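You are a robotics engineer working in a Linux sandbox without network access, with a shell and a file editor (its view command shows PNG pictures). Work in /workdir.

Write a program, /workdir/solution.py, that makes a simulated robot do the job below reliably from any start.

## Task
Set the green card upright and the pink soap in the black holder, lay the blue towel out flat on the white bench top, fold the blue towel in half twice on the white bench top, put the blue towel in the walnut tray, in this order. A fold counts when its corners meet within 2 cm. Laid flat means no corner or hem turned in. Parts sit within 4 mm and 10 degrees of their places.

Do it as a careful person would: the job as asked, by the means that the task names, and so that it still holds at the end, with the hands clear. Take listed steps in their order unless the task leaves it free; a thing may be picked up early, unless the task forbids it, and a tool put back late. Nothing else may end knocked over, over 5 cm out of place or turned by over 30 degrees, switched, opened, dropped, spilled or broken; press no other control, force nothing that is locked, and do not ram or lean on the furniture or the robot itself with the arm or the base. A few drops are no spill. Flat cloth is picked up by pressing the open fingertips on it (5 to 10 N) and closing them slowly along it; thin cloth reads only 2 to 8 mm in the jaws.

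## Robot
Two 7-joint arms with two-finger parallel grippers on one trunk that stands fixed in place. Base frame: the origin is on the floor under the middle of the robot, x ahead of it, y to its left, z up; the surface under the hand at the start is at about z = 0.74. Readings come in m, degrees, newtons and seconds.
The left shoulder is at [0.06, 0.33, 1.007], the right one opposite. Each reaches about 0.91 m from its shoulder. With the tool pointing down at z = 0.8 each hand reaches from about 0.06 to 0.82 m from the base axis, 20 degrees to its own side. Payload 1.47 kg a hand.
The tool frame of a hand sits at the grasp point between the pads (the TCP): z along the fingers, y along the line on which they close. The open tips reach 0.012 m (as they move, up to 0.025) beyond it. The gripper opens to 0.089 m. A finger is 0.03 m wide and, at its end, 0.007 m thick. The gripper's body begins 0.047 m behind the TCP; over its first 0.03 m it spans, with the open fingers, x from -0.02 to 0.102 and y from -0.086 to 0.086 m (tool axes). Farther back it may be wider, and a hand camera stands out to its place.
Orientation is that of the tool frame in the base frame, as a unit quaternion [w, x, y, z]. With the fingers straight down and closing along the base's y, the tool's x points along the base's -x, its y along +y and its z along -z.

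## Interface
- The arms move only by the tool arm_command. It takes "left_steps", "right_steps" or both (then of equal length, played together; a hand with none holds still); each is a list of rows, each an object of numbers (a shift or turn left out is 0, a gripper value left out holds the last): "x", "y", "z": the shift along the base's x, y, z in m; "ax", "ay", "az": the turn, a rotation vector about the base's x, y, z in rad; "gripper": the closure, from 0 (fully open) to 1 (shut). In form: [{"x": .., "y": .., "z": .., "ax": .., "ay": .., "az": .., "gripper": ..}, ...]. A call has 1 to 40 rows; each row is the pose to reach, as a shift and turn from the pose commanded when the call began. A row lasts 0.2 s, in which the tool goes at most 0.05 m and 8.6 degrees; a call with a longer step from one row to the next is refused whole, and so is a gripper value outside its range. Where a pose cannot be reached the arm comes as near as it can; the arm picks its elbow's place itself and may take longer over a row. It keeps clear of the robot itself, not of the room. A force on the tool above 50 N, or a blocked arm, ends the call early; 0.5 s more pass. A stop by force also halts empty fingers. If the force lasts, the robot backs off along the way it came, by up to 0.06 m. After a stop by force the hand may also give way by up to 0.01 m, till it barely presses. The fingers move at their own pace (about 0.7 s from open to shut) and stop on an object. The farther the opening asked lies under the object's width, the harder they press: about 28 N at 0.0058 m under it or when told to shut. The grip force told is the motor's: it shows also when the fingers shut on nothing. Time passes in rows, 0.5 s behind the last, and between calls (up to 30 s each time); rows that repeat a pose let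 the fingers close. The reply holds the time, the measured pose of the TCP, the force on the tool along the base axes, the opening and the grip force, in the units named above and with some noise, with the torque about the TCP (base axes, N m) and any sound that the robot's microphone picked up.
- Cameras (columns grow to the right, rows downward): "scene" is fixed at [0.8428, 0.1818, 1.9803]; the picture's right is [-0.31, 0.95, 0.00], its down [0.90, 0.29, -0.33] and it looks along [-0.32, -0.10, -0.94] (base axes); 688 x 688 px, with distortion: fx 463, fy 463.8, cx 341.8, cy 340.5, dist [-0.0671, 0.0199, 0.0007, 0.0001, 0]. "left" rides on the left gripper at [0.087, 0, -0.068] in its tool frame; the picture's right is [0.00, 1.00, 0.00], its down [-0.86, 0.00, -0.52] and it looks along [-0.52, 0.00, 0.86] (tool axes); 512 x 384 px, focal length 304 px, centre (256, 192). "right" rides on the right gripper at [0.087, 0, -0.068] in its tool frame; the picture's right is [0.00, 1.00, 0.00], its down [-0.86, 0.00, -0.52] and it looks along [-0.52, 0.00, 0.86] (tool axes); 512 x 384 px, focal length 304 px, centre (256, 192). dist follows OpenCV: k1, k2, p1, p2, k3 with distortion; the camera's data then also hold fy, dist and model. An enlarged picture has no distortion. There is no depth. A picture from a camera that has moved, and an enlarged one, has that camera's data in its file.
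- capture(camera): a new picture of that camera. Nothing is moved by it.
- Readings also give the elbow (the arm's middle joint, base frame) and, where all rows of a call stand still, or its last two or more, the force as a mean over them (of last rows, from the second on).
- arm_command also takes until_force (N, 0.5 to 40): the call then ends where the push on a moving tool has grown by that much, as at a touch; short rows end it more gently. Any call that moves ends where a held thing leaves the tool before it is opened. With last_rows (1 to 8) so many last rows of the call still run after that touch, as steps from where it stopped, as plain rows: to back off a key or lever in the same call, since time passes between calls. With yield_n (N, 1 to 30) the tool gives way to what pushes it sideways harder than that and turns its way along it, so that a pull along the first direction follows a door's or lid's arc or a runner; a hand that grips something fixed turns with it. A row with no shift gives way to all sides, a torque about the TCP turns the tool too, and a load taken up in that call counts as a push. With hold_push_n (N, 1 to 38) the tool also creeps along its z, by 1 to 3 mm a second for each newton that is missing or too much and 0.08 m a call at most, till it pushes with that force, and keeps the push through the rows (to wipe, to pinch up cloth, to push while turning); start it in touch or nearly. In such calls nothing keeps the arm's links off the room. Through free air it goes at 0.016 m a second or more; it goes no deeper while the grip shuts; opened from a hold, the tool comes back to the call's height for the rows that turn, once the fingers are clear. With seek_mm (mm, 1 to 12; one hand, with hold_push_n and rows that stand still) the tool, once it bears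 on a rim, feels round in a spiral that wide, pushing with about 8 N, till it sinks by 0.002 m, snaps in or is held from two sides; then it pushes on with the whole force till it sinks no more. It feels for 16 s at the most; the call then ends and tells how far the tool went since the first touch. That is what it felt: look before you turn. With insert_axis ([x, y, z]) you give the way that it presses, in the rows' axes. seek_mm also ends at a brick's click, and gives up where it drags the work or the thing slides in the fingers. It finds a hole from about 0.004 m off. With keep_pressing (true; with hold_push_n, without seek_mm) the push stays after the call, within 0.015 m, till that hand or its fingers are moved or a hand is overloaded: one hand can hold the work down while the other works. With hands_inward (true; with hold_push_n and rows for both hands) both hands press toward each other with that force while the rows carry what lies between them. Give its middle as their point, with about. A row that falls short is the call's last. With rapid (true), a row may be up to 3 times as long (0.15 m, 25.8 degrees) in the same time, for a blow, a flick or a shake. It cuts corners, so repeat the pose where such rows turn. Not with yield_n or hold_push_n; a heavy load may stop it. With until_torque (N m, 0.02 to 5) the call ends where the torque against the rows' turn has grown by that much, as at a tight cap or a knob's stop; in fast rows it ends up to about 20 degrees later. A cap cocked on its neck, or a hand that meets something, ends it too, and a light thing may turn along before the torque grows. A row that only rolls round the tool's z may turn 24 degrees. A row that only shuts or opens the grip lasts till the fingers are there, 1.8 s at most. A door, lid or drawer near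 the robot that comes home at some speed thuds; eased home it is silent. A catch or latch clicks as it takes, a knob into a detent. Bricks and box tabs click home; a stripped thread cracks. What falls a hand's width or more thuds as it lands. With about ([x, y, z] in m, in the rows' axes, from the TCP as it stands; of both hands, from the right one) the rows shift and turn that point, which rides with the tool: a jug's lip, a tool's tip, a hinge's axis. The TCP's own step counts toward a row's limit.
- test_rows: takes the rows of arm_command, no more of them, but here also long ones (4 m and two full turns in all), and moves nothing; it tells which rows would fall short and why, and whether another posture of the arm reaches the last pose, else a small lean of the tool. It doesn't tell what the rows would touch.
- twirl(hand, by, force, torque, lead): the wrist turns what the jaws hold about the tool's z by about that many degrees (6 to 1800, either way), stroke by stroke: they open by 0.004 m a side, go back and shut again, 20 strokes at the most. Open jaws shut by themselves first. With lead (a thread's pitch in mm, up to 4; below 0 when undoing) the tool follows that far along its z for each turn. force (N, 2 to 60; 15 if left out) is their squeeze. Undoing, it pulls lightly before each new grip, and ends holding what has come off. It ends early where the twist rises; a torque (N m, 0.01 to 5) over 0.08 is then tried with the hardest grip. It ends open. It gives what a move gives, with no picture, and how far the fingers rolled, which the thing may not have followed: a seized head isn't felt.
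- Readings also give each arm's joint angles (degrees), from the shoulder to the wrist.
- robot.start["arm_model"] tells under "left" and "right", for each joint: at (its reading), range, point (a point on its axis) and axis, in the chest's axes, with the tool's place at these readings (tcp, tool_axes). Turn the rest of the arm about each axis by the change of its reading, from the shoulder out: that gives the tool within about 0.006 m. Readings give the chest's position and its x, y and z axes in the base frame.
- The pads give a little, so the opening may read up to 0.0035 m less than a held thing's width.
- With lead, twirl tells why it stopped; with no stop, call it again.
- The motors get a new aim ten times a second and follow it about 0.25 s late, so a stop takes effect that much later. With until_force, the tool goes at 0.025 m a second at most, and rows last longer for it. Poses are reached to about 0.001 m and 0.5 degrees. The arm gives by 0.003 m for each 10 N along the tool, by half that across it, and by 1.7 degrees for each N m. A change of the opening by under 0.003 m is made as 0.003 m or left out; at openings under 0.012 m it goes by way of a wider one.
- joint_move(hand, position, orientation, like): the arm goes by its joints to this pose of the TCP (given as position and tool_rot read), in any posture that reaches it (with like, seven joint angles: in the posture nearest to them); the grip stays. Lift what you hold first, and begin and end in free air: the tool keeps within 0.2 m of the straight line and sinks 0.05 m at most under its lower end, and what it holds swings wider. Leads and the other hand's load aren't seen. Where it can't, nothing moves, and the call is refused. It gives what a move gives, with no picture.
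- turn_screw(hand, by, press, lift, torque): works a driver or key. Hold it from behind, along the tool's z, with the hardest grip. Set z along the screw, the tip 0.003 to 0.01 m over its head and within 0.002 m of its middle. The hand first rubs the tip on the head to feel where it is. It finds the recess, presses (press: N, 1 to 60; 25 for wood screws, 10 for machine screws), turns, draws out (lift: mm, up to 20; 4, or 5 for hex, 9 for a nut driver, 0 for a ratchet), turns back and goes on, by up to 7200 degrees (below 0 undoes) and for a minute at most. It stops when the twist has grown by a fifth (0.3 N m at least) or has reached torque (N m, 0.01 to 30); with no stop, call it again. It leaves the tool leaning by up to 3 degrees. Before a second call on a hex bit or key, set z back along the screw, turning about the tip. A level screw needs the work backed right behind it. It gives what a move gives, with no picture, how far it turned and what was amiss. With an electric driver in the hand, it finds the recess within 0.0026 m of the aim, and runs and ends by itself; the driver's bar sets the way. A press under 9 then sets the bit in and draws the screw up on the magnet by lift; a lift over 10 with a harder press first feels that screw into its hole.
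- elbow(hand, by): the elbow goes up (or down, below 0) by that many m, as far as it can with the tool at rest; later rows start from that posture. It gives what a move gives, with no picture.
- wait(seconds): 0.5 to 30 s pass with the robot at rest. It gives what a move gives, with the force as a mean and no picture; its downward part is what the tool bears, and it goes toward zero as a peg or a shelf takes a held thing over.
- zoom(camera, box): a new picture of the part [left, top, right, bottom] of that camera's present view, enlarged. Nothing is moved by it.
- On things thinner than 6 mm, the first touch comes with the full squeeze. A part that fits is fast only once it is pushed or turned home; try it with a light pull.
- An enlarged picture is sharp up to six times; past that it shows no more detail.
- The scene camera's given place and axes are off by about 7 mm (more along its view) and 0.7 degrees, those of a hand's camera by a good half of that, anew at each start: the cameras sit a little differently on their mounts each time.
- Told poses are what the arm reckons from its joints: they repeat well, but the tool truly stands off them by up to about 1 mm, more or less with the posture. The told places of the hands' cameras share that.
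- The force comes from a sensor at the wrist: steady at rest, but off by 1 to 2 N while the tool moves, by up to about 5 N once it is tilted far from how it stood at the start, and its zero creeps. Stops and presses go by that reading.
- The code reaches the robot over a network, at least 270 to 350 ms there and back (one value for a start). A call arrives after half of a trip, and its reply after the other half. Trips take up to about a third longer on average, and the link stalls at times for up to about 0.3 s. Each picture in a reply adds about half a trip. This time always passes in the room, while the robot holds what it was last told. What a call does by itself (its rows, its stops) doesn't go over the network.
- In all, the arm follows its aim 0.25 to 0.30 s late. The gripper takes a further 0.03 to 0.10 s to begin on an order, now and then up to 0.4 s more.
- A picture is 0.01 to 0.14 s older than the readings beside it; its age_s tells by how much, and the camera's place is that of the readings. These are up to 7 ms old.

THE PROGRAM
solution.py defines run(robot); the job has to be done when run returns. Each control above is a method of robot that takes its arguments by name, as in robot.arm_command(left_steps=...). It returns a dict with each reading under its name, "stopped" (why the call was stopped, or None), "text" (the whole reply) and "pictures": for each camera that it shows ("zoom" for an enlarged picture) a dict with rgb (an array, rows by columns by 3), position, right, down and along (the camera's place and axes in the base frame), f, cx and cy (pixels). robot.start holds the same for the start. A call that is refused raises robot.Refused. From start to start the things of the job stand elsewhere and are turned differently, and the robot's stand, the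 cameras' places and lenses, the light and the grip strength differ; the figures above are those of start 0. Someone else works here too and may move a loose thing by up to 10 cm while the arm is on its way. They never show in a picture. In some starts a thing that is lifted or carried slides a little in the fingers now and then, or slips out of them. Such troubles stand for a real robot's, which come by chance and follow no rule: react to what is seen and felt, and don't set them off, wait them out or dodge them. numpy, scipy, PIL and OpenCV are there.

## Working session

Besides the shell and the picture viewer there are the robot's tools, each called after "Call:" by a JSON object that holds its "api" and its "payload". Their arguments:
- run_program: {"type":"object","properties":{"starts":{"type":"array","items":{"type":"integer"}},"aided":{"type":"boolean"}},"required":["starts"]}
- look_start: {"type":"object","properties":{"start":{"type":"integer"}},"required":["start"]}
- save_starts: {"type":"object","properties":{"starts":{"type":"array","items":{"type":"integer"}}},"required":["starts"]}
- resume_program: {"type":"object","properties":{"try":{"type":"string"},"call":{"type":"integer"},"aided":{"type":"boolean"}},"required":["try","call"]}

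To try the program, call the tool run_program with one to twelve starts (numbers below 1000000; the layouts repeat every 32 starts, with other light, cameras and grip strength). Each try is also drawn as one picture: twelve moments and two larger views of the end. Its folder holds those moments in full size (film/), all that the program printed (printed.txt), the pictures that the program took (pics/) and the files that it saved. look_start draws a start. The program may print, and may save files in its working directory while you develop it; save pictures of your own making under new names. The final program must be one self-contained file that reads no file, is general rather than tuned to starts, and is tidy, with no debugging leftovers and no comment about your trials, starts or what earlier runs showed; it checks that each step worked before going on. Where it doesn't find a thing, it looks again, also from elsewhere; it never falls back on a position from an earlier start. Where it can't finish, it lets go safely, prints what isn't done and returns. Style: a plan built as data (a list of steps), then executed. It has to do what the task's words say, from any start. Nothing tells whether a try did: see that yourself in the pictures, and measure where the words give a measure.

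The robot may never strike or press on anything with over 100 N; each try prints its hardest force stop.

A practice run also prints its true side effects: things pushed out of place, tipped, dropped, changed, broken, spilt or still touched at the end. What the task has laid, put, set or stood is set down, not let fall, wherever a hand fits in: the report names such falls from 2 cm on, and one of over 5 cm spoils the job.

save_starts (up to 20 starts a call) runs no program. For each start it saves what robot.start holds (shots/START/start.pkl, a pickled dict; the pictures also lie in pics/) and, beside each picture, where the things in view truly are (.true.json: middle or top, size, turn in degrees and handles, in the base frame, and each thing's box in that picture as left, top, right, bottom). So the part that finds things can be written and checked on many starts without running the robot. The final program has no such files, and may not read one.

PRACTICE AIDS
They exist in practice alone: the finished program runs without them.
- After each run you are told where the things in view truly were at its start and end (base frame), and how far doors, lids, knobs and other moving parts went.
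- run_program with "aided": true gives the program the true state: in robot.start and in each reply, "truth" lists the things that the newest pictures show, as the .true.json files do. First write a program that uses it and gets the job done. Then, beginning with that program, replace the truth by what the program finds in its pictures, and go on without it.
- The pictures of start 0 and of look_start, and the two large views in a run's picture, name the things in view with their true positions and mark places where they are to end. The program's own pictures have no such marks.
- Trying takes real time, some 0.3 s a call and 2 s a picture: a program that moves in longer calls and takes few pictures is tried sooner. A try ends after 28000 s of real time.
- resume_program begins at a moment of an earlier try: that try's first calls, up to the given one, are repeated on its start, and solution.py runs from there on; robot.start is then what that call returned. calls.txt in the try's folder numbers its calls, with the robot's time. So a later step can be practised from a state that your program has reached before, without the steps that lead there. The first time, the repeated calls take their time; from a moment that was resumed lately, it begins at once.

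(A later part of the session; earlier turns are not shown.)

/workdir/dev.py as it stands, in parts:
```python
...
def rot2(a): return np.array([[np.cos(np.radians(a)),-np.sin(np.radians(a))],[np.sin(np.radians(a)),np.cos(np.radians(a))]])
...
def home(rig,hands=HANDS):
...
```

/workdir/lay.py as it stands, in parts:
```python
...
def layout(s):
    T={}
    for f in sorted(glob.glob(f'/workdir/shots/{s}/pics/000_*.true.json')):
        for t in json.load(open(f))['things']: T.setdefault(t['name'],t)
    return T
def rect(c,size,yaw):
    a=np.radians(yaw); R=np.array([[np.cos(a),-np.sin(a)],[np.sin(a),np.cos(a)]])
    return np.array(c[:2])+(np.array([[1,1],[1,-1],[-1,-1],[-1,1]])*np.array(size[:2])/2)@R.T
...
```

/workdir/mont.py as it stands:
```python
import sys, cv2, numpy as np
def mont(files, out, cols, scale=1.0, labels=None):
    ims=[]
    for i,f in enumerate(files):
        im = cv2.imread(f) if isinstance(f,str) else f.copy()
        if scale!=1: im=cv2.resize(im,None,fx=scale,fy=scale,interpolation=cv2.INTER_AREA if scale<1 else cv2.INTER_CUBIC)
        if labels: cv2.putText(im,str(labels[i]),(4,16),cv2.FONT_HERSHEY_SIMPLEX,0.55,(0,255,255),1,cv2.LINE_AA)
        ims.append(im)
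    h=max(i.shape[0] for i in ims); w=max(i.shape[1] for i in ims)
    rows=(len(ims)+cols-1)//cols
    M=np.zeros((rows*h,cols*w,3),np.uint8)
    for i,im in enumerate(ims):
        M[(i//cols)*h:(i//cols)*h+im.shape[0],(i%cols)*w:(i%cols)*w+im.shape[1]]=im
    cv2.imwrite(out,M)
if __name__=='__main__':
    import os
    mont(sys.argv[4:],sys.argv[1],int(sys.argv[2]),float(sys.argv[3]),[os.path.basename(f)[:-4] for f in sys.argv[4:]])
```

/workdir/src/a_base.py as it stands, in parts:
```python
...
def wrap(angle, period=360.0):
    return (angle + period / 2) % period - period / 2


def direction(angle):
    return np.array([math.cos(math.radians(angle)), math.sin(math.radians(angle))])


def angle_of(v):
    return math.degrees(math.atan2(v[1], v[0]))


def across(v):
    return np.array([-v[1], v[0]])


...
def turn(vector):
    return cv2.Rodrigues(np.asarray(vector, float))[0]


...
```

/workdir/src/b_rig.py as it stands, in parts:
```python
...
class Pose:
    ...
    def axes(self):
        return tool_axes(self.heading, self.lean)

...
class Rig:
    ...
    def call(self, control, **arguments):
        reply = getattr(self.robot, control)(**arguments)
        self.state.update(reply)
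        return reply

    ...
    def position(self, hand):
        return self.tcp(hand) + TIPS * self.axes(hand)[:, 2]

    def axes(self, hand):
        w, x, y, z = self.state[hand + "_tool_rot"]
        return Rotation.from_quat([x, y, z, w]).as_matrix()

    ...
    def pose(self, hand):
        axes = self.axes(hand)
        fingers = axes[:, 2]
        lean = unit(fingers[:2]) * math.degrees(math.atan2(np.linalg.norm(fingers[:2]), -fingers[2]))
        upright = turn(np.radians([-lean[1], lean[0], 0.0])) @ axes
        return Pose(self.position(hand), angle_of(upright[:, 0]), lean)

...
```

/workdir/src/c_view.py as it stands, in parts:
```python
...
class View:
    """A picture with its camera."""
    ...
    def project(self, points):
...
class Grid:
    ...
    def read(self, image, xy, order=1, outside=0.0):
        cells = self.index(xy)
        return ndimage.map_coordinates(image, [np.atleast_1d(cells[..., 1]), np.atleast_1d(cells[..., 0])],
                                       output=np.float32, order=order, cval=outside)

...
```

View /workdir/v/a.png

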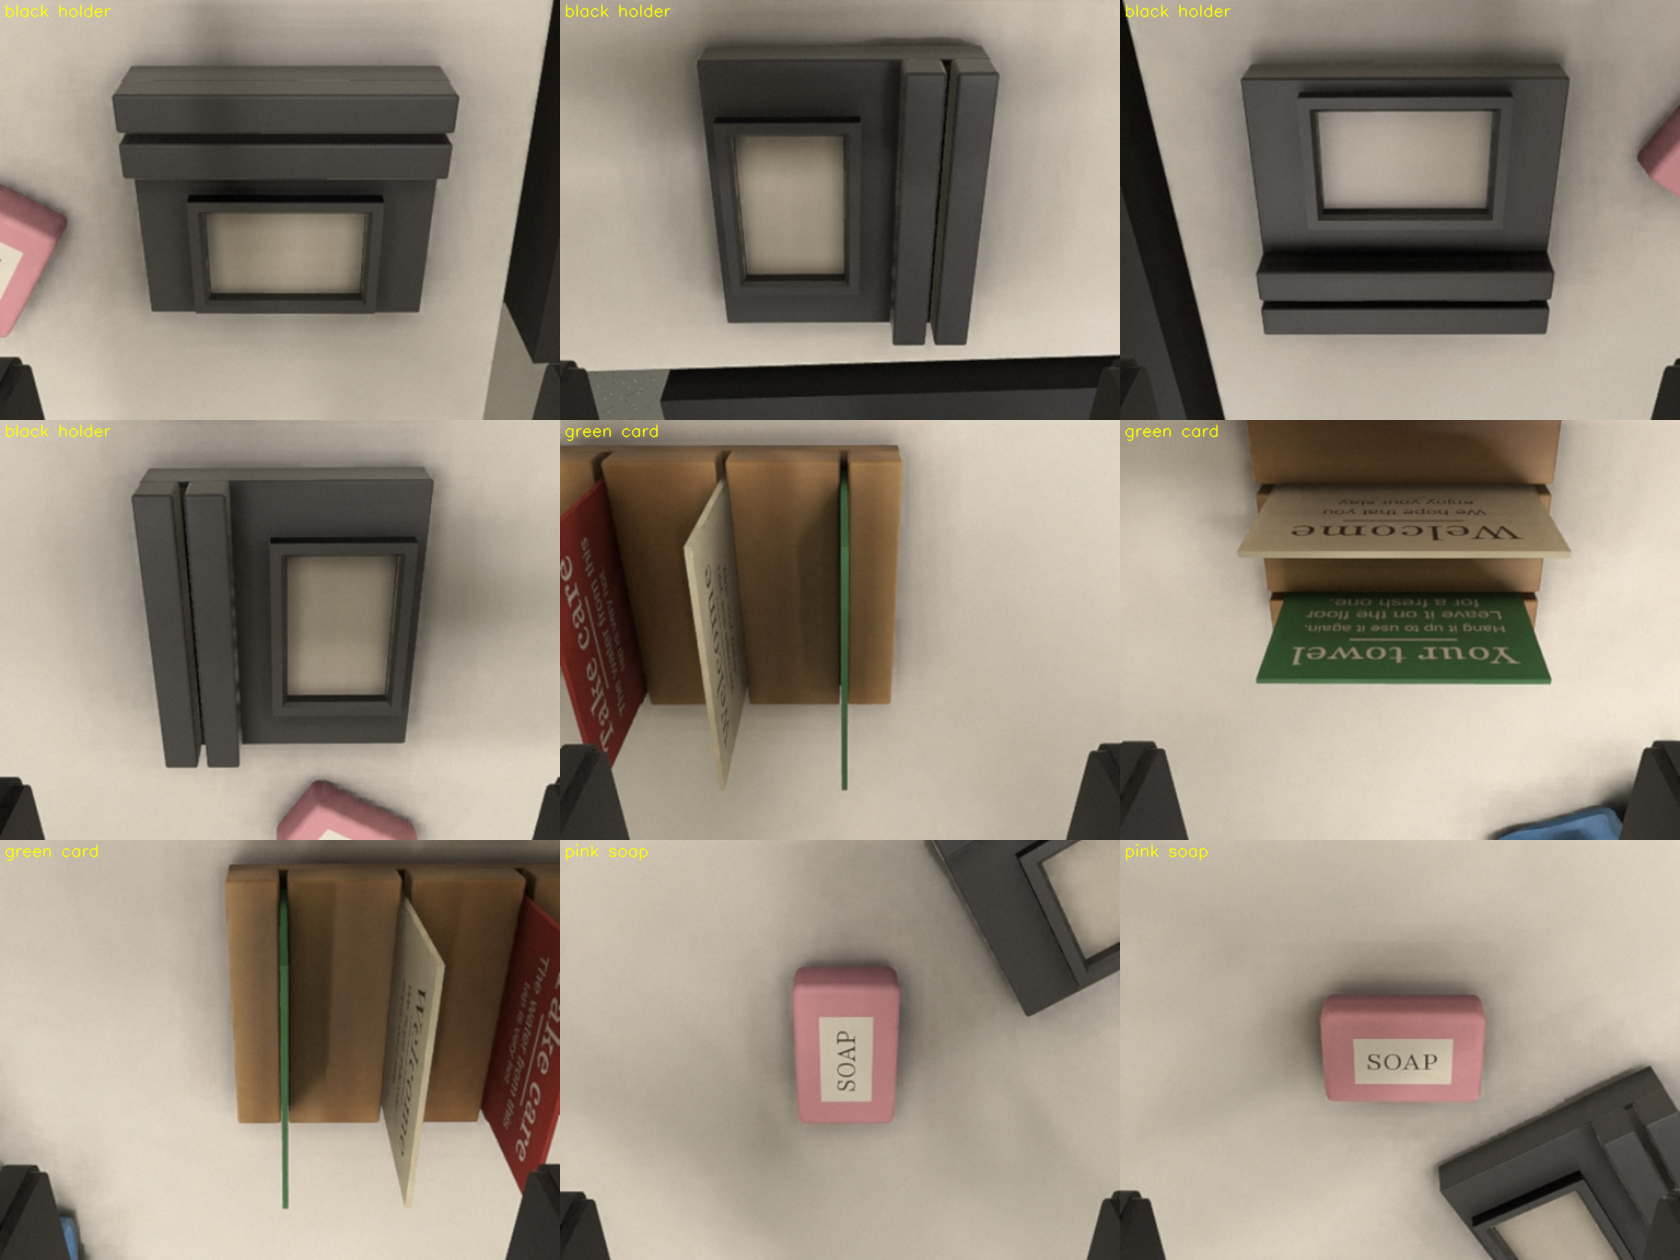

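```bash
cd /workdir && cat > t3.py <<'E'
exec(open('/workdir/dev.py').read())
import pickle
T,out=pickle.load(open('runs/041_start2/views.pkl','rb'))
V=[View(o[6]) for o in out[:4]]
org=[(0,0),(560,0),(1120,0),(0,420)]
# (view, px, py, feature)
P=[(0,113,95,'bo'),(0,459,96,'bo'),(0,131,66,'ft'),(0,441,67,'ft'),(0,117,132,'s1'),(0,456,132,'s1'),(0,119,144,'s2'),(0,452,144,'s2'),(0,123,178,'bi'),(0,448,179,'bi'),(0,151,311,'pf'),(0,420,311,'pf'),
(0,188,203,'rn'),(0,384,204,'rn'),(0,196,312,'rf'),(0,376,312,'rf'),(0,211,293,'cf'),(0,360,294,'cf'),
(1,697,60,'pf'),(1,727,322,'pf'),(1,706,47,'ff'),(1,999,72,'bo'),(1,967,345,'bo'),(1,959,72,'s1'),(1,935,345,'s1'),(1,946,72,'s2'),(1,926,345,'s2'),(1,906,72,'bi'),(1,893,345,'bi'),(1,714,123,'rf'),(1,861,123,'rn'),(1,856,294,'rn'),(1,747,274,'cf'),(1,843,274,'cn'),
(2,1241,78,'pf'),(2,1569,78,'pf'),(2,1251,65,'ff'),(2,1559,66,'ff'),(2,1299,98,'rf'),(2,1512,98,'rf'),(2,1257,271,'bi'),(2,1554,272,'bi'),(2,1260,299,'s2'),(2,1551,300,'s2'),(2,1261,308,'s1'),(2,1550,309,'s1'),(2,1264,333,'bo'),(2,1547,334,'bo'),(2,1322,208,'cn'),(2,1486,208,'cn'),
(3,132,495,'bo'),(3,165,767,'bo'),(3,173,495,'s1'),(3,198,767,'s1'),(3,185,495,'s2'),(3,207,767,'s2'),(3,225,495,'bi'),(3,240,767,'bi'),(3,433,479,'pf'),(3,406,743,'pf'),(3,270,543,'rn'),(3,417,543,'rn'),(3,289,696,'cn'),(3,385,696,'cf')]
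names='L W hp s1 s2 bi ru rn rf hr cu cn cf hc hb'.split()
x0=np.array([.052,.046,.012,.034,.030,.018,.033,.005,-.043,.018,.028,0,-.038,.012,.03])
def feat(d,f,sg):
    d=dict(zip(names,d))
    u,v,z={'bo':(d['L'],d['W'],d['hb']),'ft':(d['L'],d['W'],0),'s1':(d['L'],d['s1'],d['hb']),'s2':(d['L'],d['s2'],d['hb']),'bi':(d['L'],d['bi'],d['hb']),'pf':(d['L'],-d['W'],d['hp']),'ff':(d['L'],-d['W'],0),
     'rn':(d['ru'],d['rn'],d['hr']),'rf':(d['ru'],d['rf'],d['hr']),'cn':(d['cu'],d['cn'],d['hc']),'cf':(d['cu'],d['cf'],d['hc'])}[f]
    return np.array([u*sg,v,z])
c=np.array(T['black holder']['centre']); yaw=T['black holder']['yaw']
def res(x):
    d=x[:15]; pose=x[15:18]; cam=x[18:]
    r=[]
    for v,px,py,f in P:
        view=V[v]; pos,ax=view.position.copy(),view.axes.copy()
        view.position=pos+ax@cam[:3]; view.axes=ax@turn(cam[3:])
        best=None
        for sg in (1,-1):
            q=feat(d,f,sg); e=direction(pose[2]); X=np.r_[pose[:2]+e*q[0]-across(e)*q[1],0.74+q[2]]
            err=view.project(X)-((np.array([px,py])-org[v]+0.0)*512/560-0.5)
            if best is None or np.linalg.norm(err)<np.linalg.norm(best): best=err
        view.position,view.axes=pos,ax
        r+=list(best)
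    return np.r_[r,cam[:3]/0.004*0.5,cam[3:]/0.007*0.5,(d[0]-.052)*1e4,(d[1]-.046)*1e4,(d[14]-.03)*1e4]
s=optimize.least_squares(res,np.r_[x0,c[:2],yaw,np.zeros(6)],x_scale=np.r_[[1e-3]*17,1,[1e-3]*6])
print(dict(zip(names,(s.x[:15]*1000).round(1).tolist())),s.x[15:18],s.x[18:21]*1000,np.degrees(s.x[21:]),np.abs(s.fun).mean(),np.abs(s.fun).max())
from lay import layout
import collections
for n in ('black holder','green card','pink soap','walnut tray'):
    print(n,collections.Counter(tuple(layout(s)[n]['size']) for s in range(32) if n in layout(s)))
E
python3 t3.py
```

```text
{'L': 30.7, 'W': -11.1, 'hp': 25.8, 's1': -18.8, 's2': -16.7, 'bi': -10.2, 'ru': 18.2, 'rn': 2.2, 'rf': 22.6, 'hr': 26.9, 'cu': 15.2, 'cn': 0.2, 'cf': 19.2, 'hc': 27.0, 'hb': 31.1} [  0.2671   0.3758 181.7929] [ -9.4235 -10.7609  91.7455] [-5.377   4.0157 -2.164 ] 21.160210508997654 570.660825795116
black holder Counter({(0.104, 0.092, 0.03): 32})
green card Counter({(0.09, 0.002, 0.07): 32})
pink soap Counter({(0.055, 0.035, 0.019): 32})
walnut tray Counter({(0.225, 0.31, 0.024): 26})
```

```bash
cd /workdir && sed -i 's/-across(e)\*q\[1\]/+across(e)*q[1]/' t3.py && python3 t3.py | head -1; python3 -c "
import pickle,numpy as np
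T,out=pickle.load(open('runs/041_start2/views.pkl','rb'))
for o in out[:4]: print(np.degrees(np.arctan2(o[3][1,0],o[3][0,0])))"
```

```text
{'L': 52.1, 'W': 45.9, 'hp': 15.9, 's1': 34.1, 's2': 30.4, 'bi': 18.4, 'ru': 33.7, 'rn': -4.4, 'rf': -41.9, 'hr': 19.6, 'cu': 28.5, 'cn': -0.2, 'cf': -36.4, 'hc': 17.3, 'hb': 29.9} [  0.2677   0.3756 178.1733] [ -6.1426   0.6961 -10.6499] [-0.2058  1.0434 -0.0008] 2.982632512862105 103.1617662019076
-91.94473295110059
-1.9478863957390085
88.05474000733848
177.9382512387521
```

```bash
cd /workdir && sed -i "s/(3,417,543,'rn')/(3,417,543,'rf')/" t3.py && cat >> t3.py <<'E'
for p,r in zip(P,s.fun[:2*len(P)].reshape(-1,2)):
    if np.linalg.norm(r)>1.5: print(p,r)
from mont import *
ims=[]
for o in out[:4]:
    im=o[6]['rgb'][...,::-1].astype(float); im=np.clip((im/130)**0.8*255,0,255).astype(np.uint8)
    ims.append(cv2.resize(im[30:330,90:440],None,fx=2.4,fy=2.4,interpolation=cv2.INTER_CUBIC))
mont(ims,'v/a.png',2)
E
python3 t3.py
```

```text
{'L': 52.1, 'W': 45.9, 'hp': 15.8, 's1': 34.1, 's2': 30.3, 'bi': 18.3, 'ru': 33.6, 'rn': 5.2, 'rf': -41.5, 'hr': 22.3, 'cu': 28.5, 'cn': -0.2, 'cf': -36.4, 'hc': 17.2, 'hb': 30.0} [  0.2677   0.3756 178.0767] [ -0.2057   1.4045 -10.7937] [-0.0205 -0.2299 -0.0633] 0.5009414101804369 2.262889052282972
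black holder Counter({(0.104, 0.092, 0.03): 32})
green card Counter({(0.09, 0.002, 0.07): 32})
pink soap Counter({(0.055, 0.035, 0.019): 32})
walnut tray Counter({(0.225, 0.31, 0.024): 26})
(0, 131, 66, 'ft') [ 1.6167 -0.5183]
(0, 456, 132, 's1') [-1.4445  0.5813]
(1, 856, 294, 'rn') [ 1.6796 -0.4822]
(2, 1559, 66, 'ff') [ 0.3181 -2.2629]
(2, 1322, 208, 'cn') [ 1.6247 -0.3774]
```

View /workdir/v/a.png

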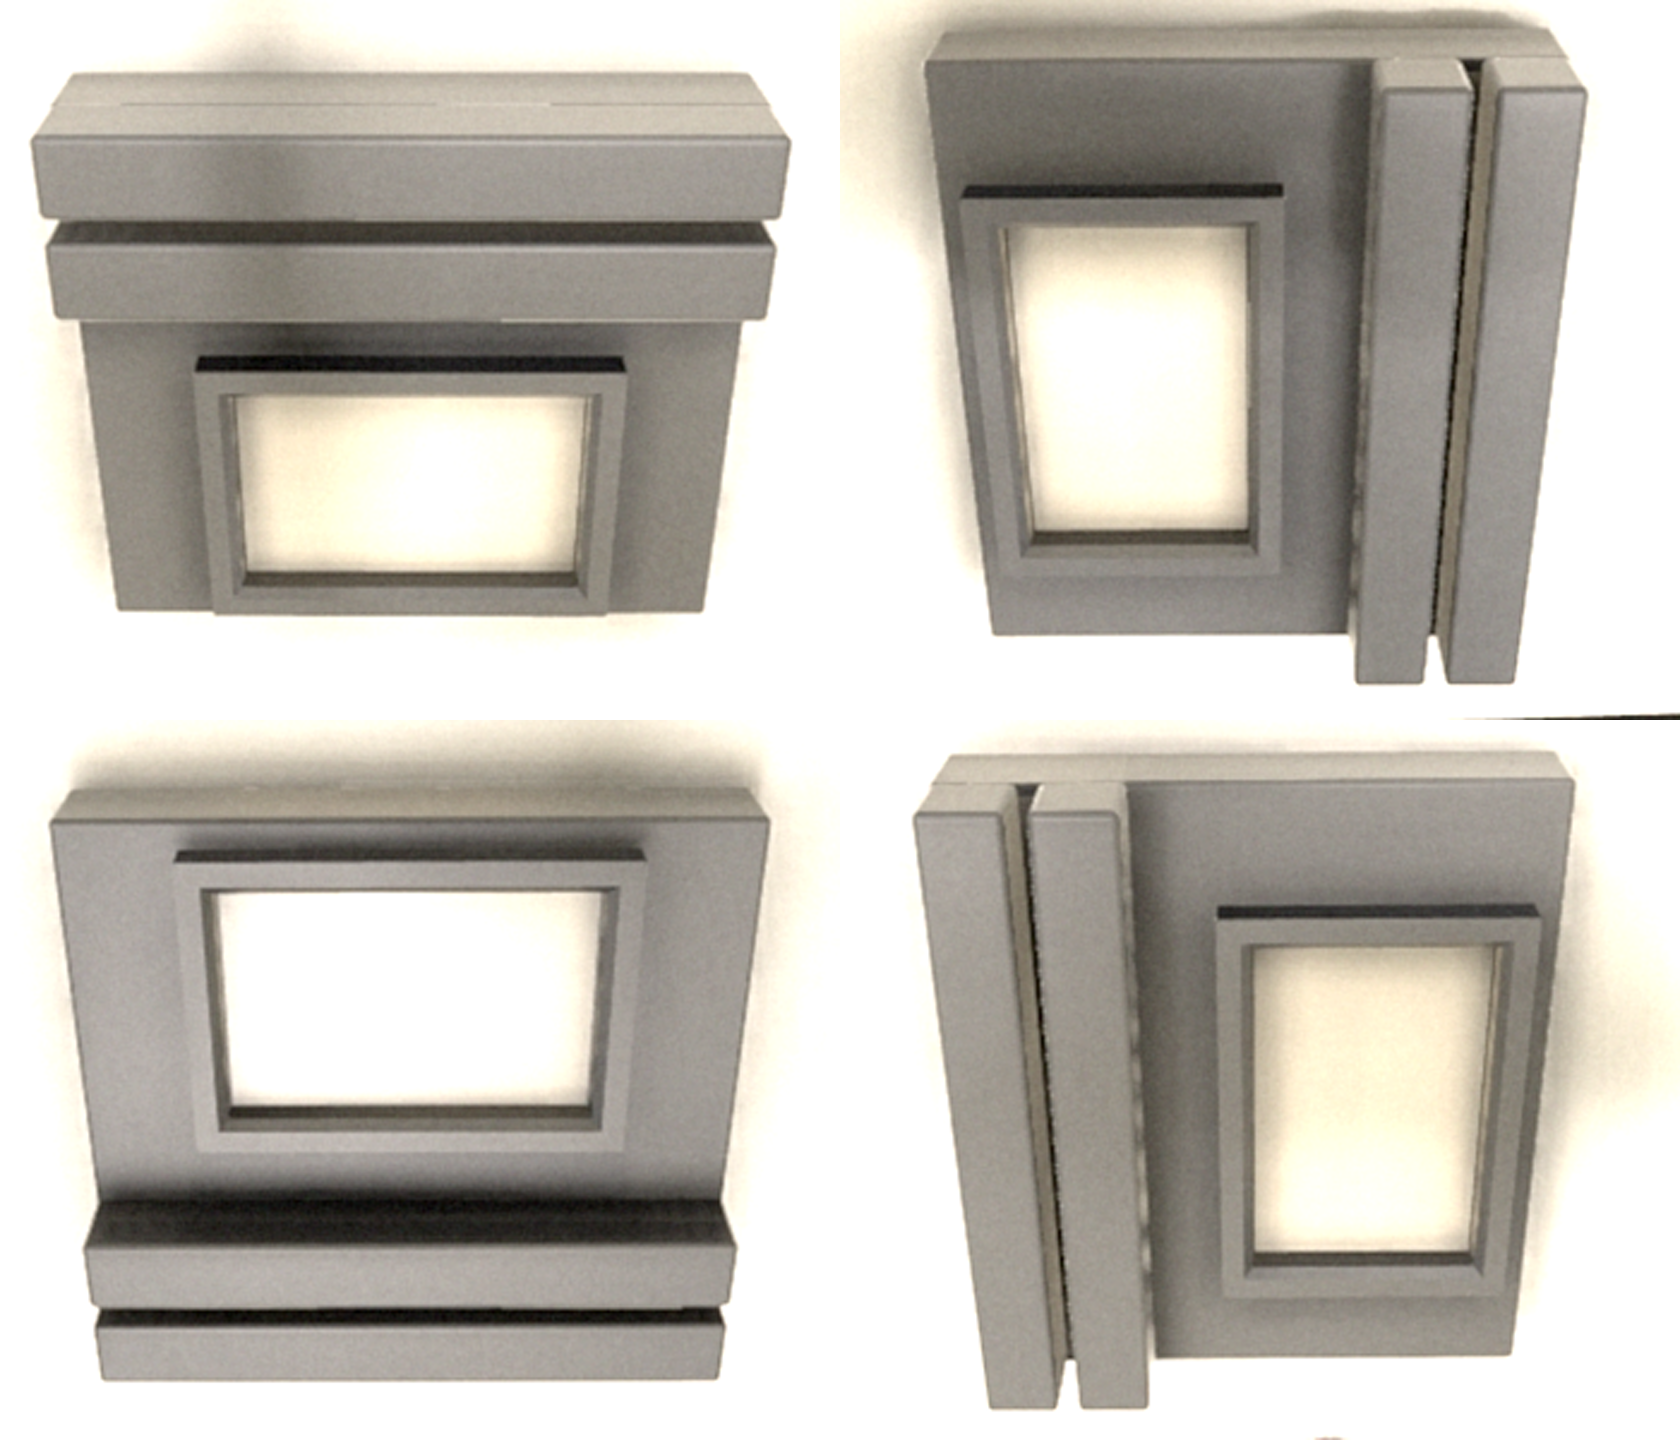

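```bash
cd /workdir && cat > t4.py <<'E'
exec(open('/workdir/dev.py').read())
import pickle
from mont import *
from lay import layout
ims=[]
for s in (2,19,25):
    T,out=pickle.load(open(f'runs/041_start{s}/views.pkl','rb'))
    p=out[8][5]; ims.append(p['rgb'][...,::-1]); print({k:v for k,v in p.items() if k!='rgb'})
    ims.append(cv2.resize(p['rgb'][230:326,70:198,::-1],None,fx=4,fy=4,interpolation=cv2.INTER_CUBIC))
    ims.append(cv2.resize(p['rgb'][230:326,330:458,::-1],None,fx=4,fy=4,interpolation=cv2.INTER_CUBIC))
mont(ims,'v/a.png',3)
for s in range(32):
    T=layout(s); st=pickle.load(open(f'shots/{s}/start.pkl','rb'))
    print(s,np.round(st['pictures']['scene']['position'],2),round(st['pictures']['scene']['f']),*[f"{n[6:] if n[0]!='p' else 'soap'} {np.array(T[n]['centre'][:2])} r={np.linalg.norm(np.array(T[n]['centre'][:2])-[.06,.33]):.2f}" for n in ('black holder','green card','pink soap')])
E
python3 t4.py
```

```text
{'position': array([0.468 , 0.3373, 0.9431]), 'right': array([-0.5554, -0.8316, -0.0065]), 'down': array([-0.714 ,  0.4727,  0.5166]), 'along': array([-0.4264,  0.2915, -0.8562]), 'f': 304.2, 'cx': 256.0, 'cy': 192.0, 'age_s': 0.049}
{'position': array([0.3762, 0.2113, 0.944 ]), 'right': array([-0.6428, -0.766 ,  0.0025]), 'down': array([-0.6568,  0.5528,  0.5128]), 'along': array([-0.3943,  0.328 , -0.8585]), 'f': 304.2, 'cx': 256.0, 'cy': 192.0, 'age_s': 0.106}
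{'position': array([0.4478, 0.0969, 0.9434]), 'right': array([-0.9623, -0.2717,  0.0018]), 'down': array([-0.2315,  0.8234,  0.5181]), 'along': array([-0.1423,  0.4981, -0.8553]), 'f': 304.2, 'cx': 256.0, 'cy': 192.0, 'age_s': 0.023}
0 [0.84 0.18 1.98] 463 holder [0.545 0.366] r=0.49 card [0.683 0.277] r=0.63 soap [0.591 0.164] r=0.56
1 [0.68 0.22 1.99] 459 holder [0.336 0.272] r=0.28 card [0.522 0.369] r=0.46 soap [0.322 0.44 ] r=0.28
2 [0.64 0.21 1.97] 660 holder [0.267 0.375] r=0.21 card [0.566 0.242] r=0.51 soap [0.379 0.397] r=0.33
3 [0.7  0.09 1.91] 538 holder [0.313 0.413] r=0.27 card [0.54  0.301] r=0.48 soap [0.235 0.146] r=0.25
4 [0.49 0.01 2.02] 650 holder [0.35  0.365] r=0.29 card [0.486 0.259] r=0.43 soap [0.306 0.221] r=0.27
5 [ 0.64 -0.25  1.88] 542 holder [0.378 0.298] r=0.32 card [0.508 0.414] r=0.46 soap [0.405 0.423] r=0.36
6 [0.79 0.31 1.88] 483 holder [0.438 0.737] r=0.56 card [0.573 0.628] r=0.59 soap [0.443 0.549] r=0.44
7 [0.59 0.15 1.85] 489 holder [0.449 0.642] r=0.50 card [0.66  0.514] r=0.63 soap [0.52  0.536] r=0.50
8 [ 0.47 -0.28  1.85] 531 holder [0.326 0.091] r=0.36 card [0.62  0.163] r=0.58 soap [0.343 0.241] r=0.30
9 [0.62 0.6  1.82] 542 holder [0.455 0.617] r=0.49 card [0.721 0.649] r=0.73 soap [0.481 0.729] r=0.58
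10 [ 0.63 -0.06  1.81] 510 holder [0.339 0.468] r=0.31 card [0.531 0.525] r=0.51 soap [0.423 0.604] r=0.45
11 [ 0.82 -0.12  1.87] 579 holder [0.5   0.303] r=0.44 card [0.725 0.162] r=0.69 soap [0.482 0.054] r=0.50
12 [ 0.6  -0.31  1.89] 518 holder [0.364 0.272] r=0.31 card [0.506 0.123] r=0.49 soap [0.357 0.103] r=0.37
13 [ 0.86 -0.2   1.91] 566 holder [0.468 0.412] r=0.42 card [0.614 0.359] r=0.55 soap [0.627 0.192] r=0.58
14 [0.7  0.12 2.  ] 602 holder [0.542 0.203] r=0.50 card [0.748 0.292] r=0.69 soap [0.586 0.382] r=0.53
15 [ 0.72 -0.09  1.94] 580 holder [0.345 0.397] r=0.29 card [0.589 0.218] r=0.54 soap [0.436 0.248] r=0.38
16 [0.87 0.28 1.93] 472 holder [0.589 0.398] r=0.53 card [0.752 0.273] r=0.69 soap [0.624 0.203] r=0.58
17 [0.8  0.06 2.01] 494 holder [0.427 0.129] r=0.42 card [0.69  0.288] r=0.63 soap [0.619 0.417] r=0.57
18 [ 0.79 -0.06  1.85] 589 holder [0.375 0.327] r=0.32 card [0.586 0.4  ] r=0.53 soap [0.393 0.44 ] r=0.35
19 [ 0.74 -0.29  1.87] 582 holder [0.349 0.172] r=0.33 card [0.537 0.246] r=0.48 soap [0.294 0.28 ] r=0.24
20 [ 0.67 -0.23  1.92] 532 holder [0.561 0.403] r=0.51 card [0.711 0.18 ] r=0.67 soap [0.618 0.18 ] r=0.58
21 [ 0.83 -0.08  1.86] 540 holder [0.497 0.413] r=0.44 card [0.674 0.528] r=0.65 soap [0.446 0.559] r=0.45
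22 [ 0.76 -0.18  1.93] 594 holder [0.385 0.413] r=0.34 card [0.526 0.255] r=0.47 soap [0.335 0.137] r=0.34
23 [ 0.23 -0.03  1.96] 711 holder [0.476 0.195] r=0.44 card [0.741 0.34 ] r=0.68 soap [0.646 0.25 ] r=0.59
24 [ 0.68 -0.27  2.2 ] 718 holder [0.505 0.269] r=0.45 card [0.727 0.242] r=0.67 soap [0.507 0.405] r=0.45
25 [ 0.3  -0.03  1.93] 662 holder [0.454 0.364] r=0.40 card [0.608 0.286] r=0.55 soap [0.418 0.2  ] r=0.38
26 [0.13 0.27 1.81] 666 holder [0.272 0.344] r=0.21 card [0.482 0.345] r=0.42 soap [0.355 0.216] r=0.32
27 [ 0.76 -0.03  2.02] 579 holder [0.493 0.039] r=0.52 card [0.659 0.065] r=0.66 soap [0.637 0.24 ] r=0.58
28 [0.78 0.13 1.85] 501 holder [0.33 0.63] r=0.40 card [0.618 0.417] r=0.56 soap [0.328 0.456] r=0.30
29 [ 0.52 -0.11  2.13] 707 holder [ 0.453 -0.002] r=0.51 card [ 0.67  -0.126] r=0.76 soap [0.69  0.018] r=0.70
30 [ 0.5  -0.34  2.07] 660 holder [0.601 0.288] r=0.54 card [0.702 0.144] r=0.67 soap [0.624 0.086] r=0.61
31 [0.64 0.28 1.84] 500 holder [0.376 0.593] r=0.41 card [0.626 0.545] r=0.61 soap [0.5   0.671] r=0.56
```

View /workdir/v/a.png

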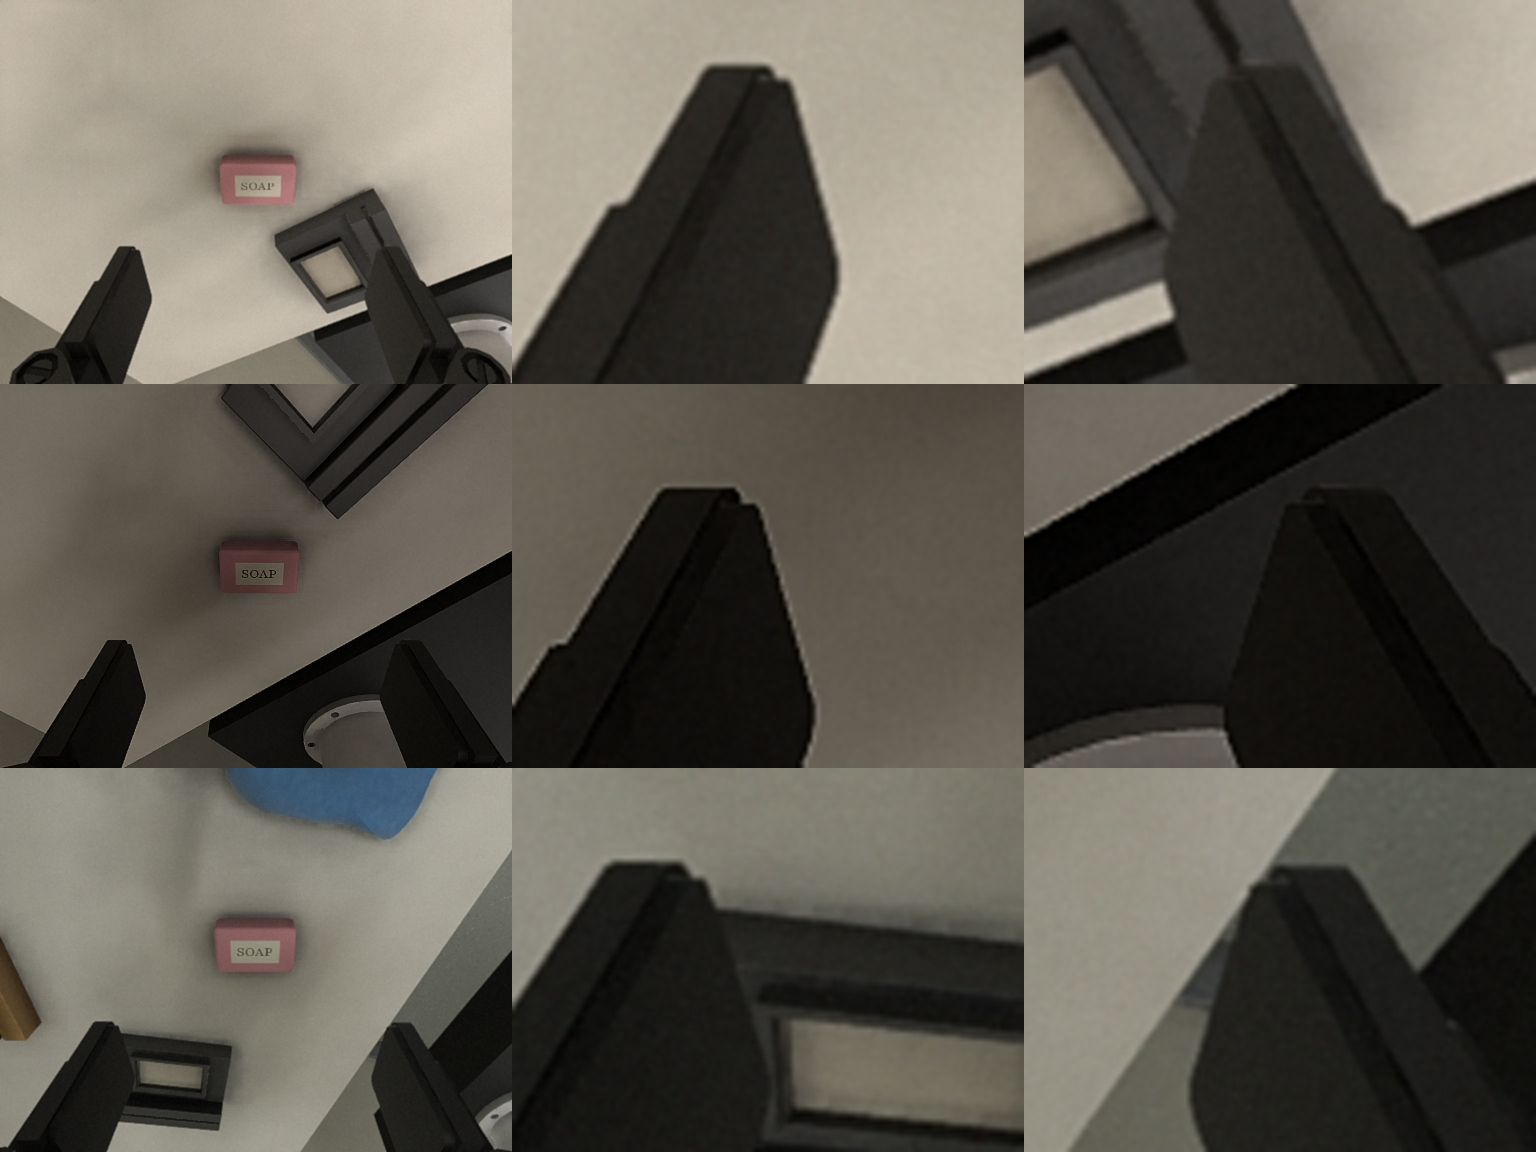

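```bash
cd /workdir && cat > t5.py <<'E'
exec(open('/workdir/dev.py').read())
from lay import layout,rect
def segd(P,Q):
    return np.linalg.norm(P[:,None]-Q[None],axis=2).min()
def edge(C): return np.vstack([np.linspace(C[i],C[(i+1)%4],30) for i in range(4)])
for s in range(32):
    T=layout(s); H,S,C=T['black holder'],T['pink soap'],T['green card']
    hc=np.array(H['centre'][:2]); e=direction(H['yaw']); card=np.linspace(hc+across(e)*.032-e*.045,hc+across(e)*.032+e*.045,30)
    sc=np.array(S['centre'][:2]); R=rot2(S['yaw'])
    loc=(card-sc)@R; hl=(edge(rect(hc,H['size'],H['yaw']))-sc)@R
    box=lambda L,a,b: np.linalg.norm(np.maximum(np.abs(L)-[a,b],0),axis=1).min()
    cc=np.array(C['centre'][:2]); rad=angle_of(cc-[.06,.33])
    print(s,'holder yaw',H['yaw'],'knuckle-card %.3f'%box(loc,.076,.02),'finger-holder %.3f'%box(hl,.045,.015),'soap-cardrack %.3f'%np.linalg.norm(sc-cc),'card yaw',C['yaw'],'rel radial %.0f'%wrap(C['yaw']-rad,180), [n for n in T if 'card' in n])
E
python3 t5.py; cat > solution.py <<'E'
exec(open('/workdir/dev.py').read())
import pickle
def run(robot):
    rig=Rig(robot)
    home(rig); out={}
    out['scene']=rig.call('capture',camera='scene')['pictures']['scene']; T={t['name']:t for t in rig.state['truth']}
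    b=np.array(T['white bench top']['top']); v=View(out['scene']); Z=[]
    for dy in (-0.35,0.35):
        px=v.project(b+np.array([[x,y+dy,0] for x in (-.36,.3) for y in (-.38,.38)])); lo,hi=np.clip(px.min(0),0,688),np.clip(px.max(0),0,688)
        Z.append(rig.call('zoom',camera='scene',box=[int(lo[0]),int(lo[1]),int(hi[0]),int(hi[1])])['pictures']['zoom'])
    out['zooms']=Z
    pickle.dump((T,out),open('views.pkl','wb'))
E
```

```text
0 holder yaw 51.0 knuckle-card 0.148 finger-holder 0.095 soap-cardrack 0.146 card yaw -99.0 rel radial 86 ['green card']
1 holder yaw 38.0 knuckle-card 0.053 finger-holder 0.059 soap-cardrack 0.212 card yaw -124.0 rel radial 51 ['green card', 'red card']
2 holder yaw 178.0 knuckle-card 0.010 finger-holder 0.023 soap-cardrack 0.243 card yaw -87.0 rel radial -77 ['green card', 'cream card', 'red card', 'oak card rack']
3 holder yaw -81.0 knuckle-card 0.177 finger-holder 0.166 soap-cardrack 0.342 card yaw -61.0 rel radial -58 ['green card', 'cream card', 'red card', 'oak card rack']
4 holder yaw -153.0 knuckle-card 0.057 finger-holder 0.049 soap-cardrack 0.184 card yaw -98.0 rel radial -89 ['green card']
5 holder yaw 55.0 knuckle-card 0.000 finger-holder 0.019 soap-cardrack 0.103 card yaw -103.0 rel radial 66 ['green card', 'cream card', 'red card', 'oak card rack']
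6 holder yaw -2.0 knuckle-card 0.143 finger-holder 0.095 soap-cardrack 0.152 card yaw -68.0 rel radial 82 ['green card', 'cream card', 'oak card rack', 'red card']
7 holder yaw 11.0 knuckle-card 0.108 finger-holder 0.044 soap-cardrack 0.142 card yaw -78.0 rel radial 85 ['green card', 'cream card', 'oak card rack', 'red card']
8 holder yaw -164.0 knuckle-card 0.103 finger-holder 0.050 soap-cardrack 0.288 card yaw -112.0 rel radial 85 ['green card', 'cream card', 'oak card rack', 'red card']
9 holder yaw -88.0 knuckle-card 0.038 finger-holder 0.023 soap-cardrack 0.253 card yaw -125.0 rel radial 29 ['green card']
10 holder yaw 61.0 knuckle-card 0.046 finger-holder 0.065 soap-cardrack 0.134 card yaw -64.0 rel radial -86 ['green card', 'cream card', 'red card', 'oak card rack']
11 holder yaw 132.0 knuckle-card 0.119 finger-holder 0.135 soap-cardrack 0.266 card yaw -106.0 rel radial 88 ['green card', 'cream card', 'oak card rack', 'red card']
12 holder yaw -94.0 knuckle-card 0.101 finger-holder 0.082 soap-cardrack 0.150 card yaw -92.0 rel radial -67 ['green card', 'cream card', 'red card', 'oak card rack']
13 holder yaw 133.0 knuckle-card 0.146 finger-holder 0.170 soap-cardrack 0.168 card yaw -104.0 rel radial 73 ['green card', 'cream card']
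14 holder yaw 38.0 knuckle-card 0.051 finger-holder 0.068 soap-cardrack 0.185 card yaw -116.0 rel radial 67 ['green card']
15 holder yaw 141.0 knuckle-card 0.102 finger-holder 0.098 soap-cardrack 0.156 card yaw -63.0 rel radial -51 ['green card', 'cream card', 'oak card rack', 'red card']
16 holder yaw -166.0 knuckle-card 0.091 finger-holder 0.106 soap-cardrack 0.146 card yaw -102.0 rel radial 83 ['green card']
17 holder yaw 91.0 knuckle-card 0.256 finger-holder 0.230 soap-cardrack 0.147 card yaw -106.0 rel radial 78 ['green card']
18 holder yaw 20.0 knuckle-card 0.000 finger-holder 0.008 soap-cardrack 0.197 card yaw -118.0 rel radial 54 ['green card', 'cream card', 'red card', 'oak card rack']
19 holder yaw 97.0 knuckle-card 0.037 finger-holder 0.027 soap-cardrack 0.245 card yaw -70.0 rel radial -60 ['green card', 'cream card', 'red card', 'oak card rack']
20 holder yaw -7.0 knuckle-card 0.171 finger-holder 0.124 soap-cardrack 0.093 card yaw -61.0 rel radial -48 ['green card', 'cream card', 'oak card rack', 'red card']
21 holder yaw 102.0 knuckle-card 0.076 finger-holder 0.071 soap-cardrack 0.230 card yaw -103.0 rel radial 59 ['green card']
22 holder yaw 68.0 knuckle-card 0.193 finger-holder 0.197 soap-cardrack 0.225 card yaw -102.0 rel radial 87 ['green card', 'cream card', 'red card', 'oak card rack']
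23 holder yaw 91.0 knuckle-card 0.169 finger-holder 0.102 soap-cardrack 0.131 card yaw -118.0 rel radial 61 ['green card']
24 holder yaw 174.0 knuckle-card 0.134 finger-holder 0.066 soap-cardrack 0.274 card yaw -117.0 rel radial 71 ['green card']
25 holder yaw 7.0 knuckle-card 0.159 finger-holder 0.091 soap-cardrack 0.209 card yaw -75.0 rel radial -70 ['green card', 'cream card', 'oak card rack', 'red card']
26 holder yaw -125.0 knuckle-card 0.067 finger-holder 0.067 soap-cardrack 0.181 card yaw -84.0 rel radial -86 ['green card', 'cream card', 'red card', 'oak card rack']
27 holder yaw -142.0 knuckle-card 0.173 finger-holder 0.169 soap-cardrack 0.176 card yaw -106.0 rel radial -82 ['green card']
28 holder yaw -164.0 knuckle-card 0.098 finger-holder 0.096 soap-cardrack 0.293 card yaw -80.0 rel radial -89 ['green card', 'cream card', 'oak card rack', 'red card']
29 holder yaw 137.0 knuckle-card 0.164 finger-holder 0.122 soap-cardrack 0.145 card yaw -56.0 rel radial -19 ['green card']
30 holder yaw 0.0 knuckle-card 0.156 finger-holder 0.110 soap-cardrack 0.097 card yaw -77.0 rel radial -61 ['green card']
31 holder yaw -54.0 knuckle-card 0.044 finger-holder 0.056 soap-cardrack 0.178 card yaw -60.0 rel radial -81 ['green card', 'cream card', 'oak card rack', 'red card']
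```

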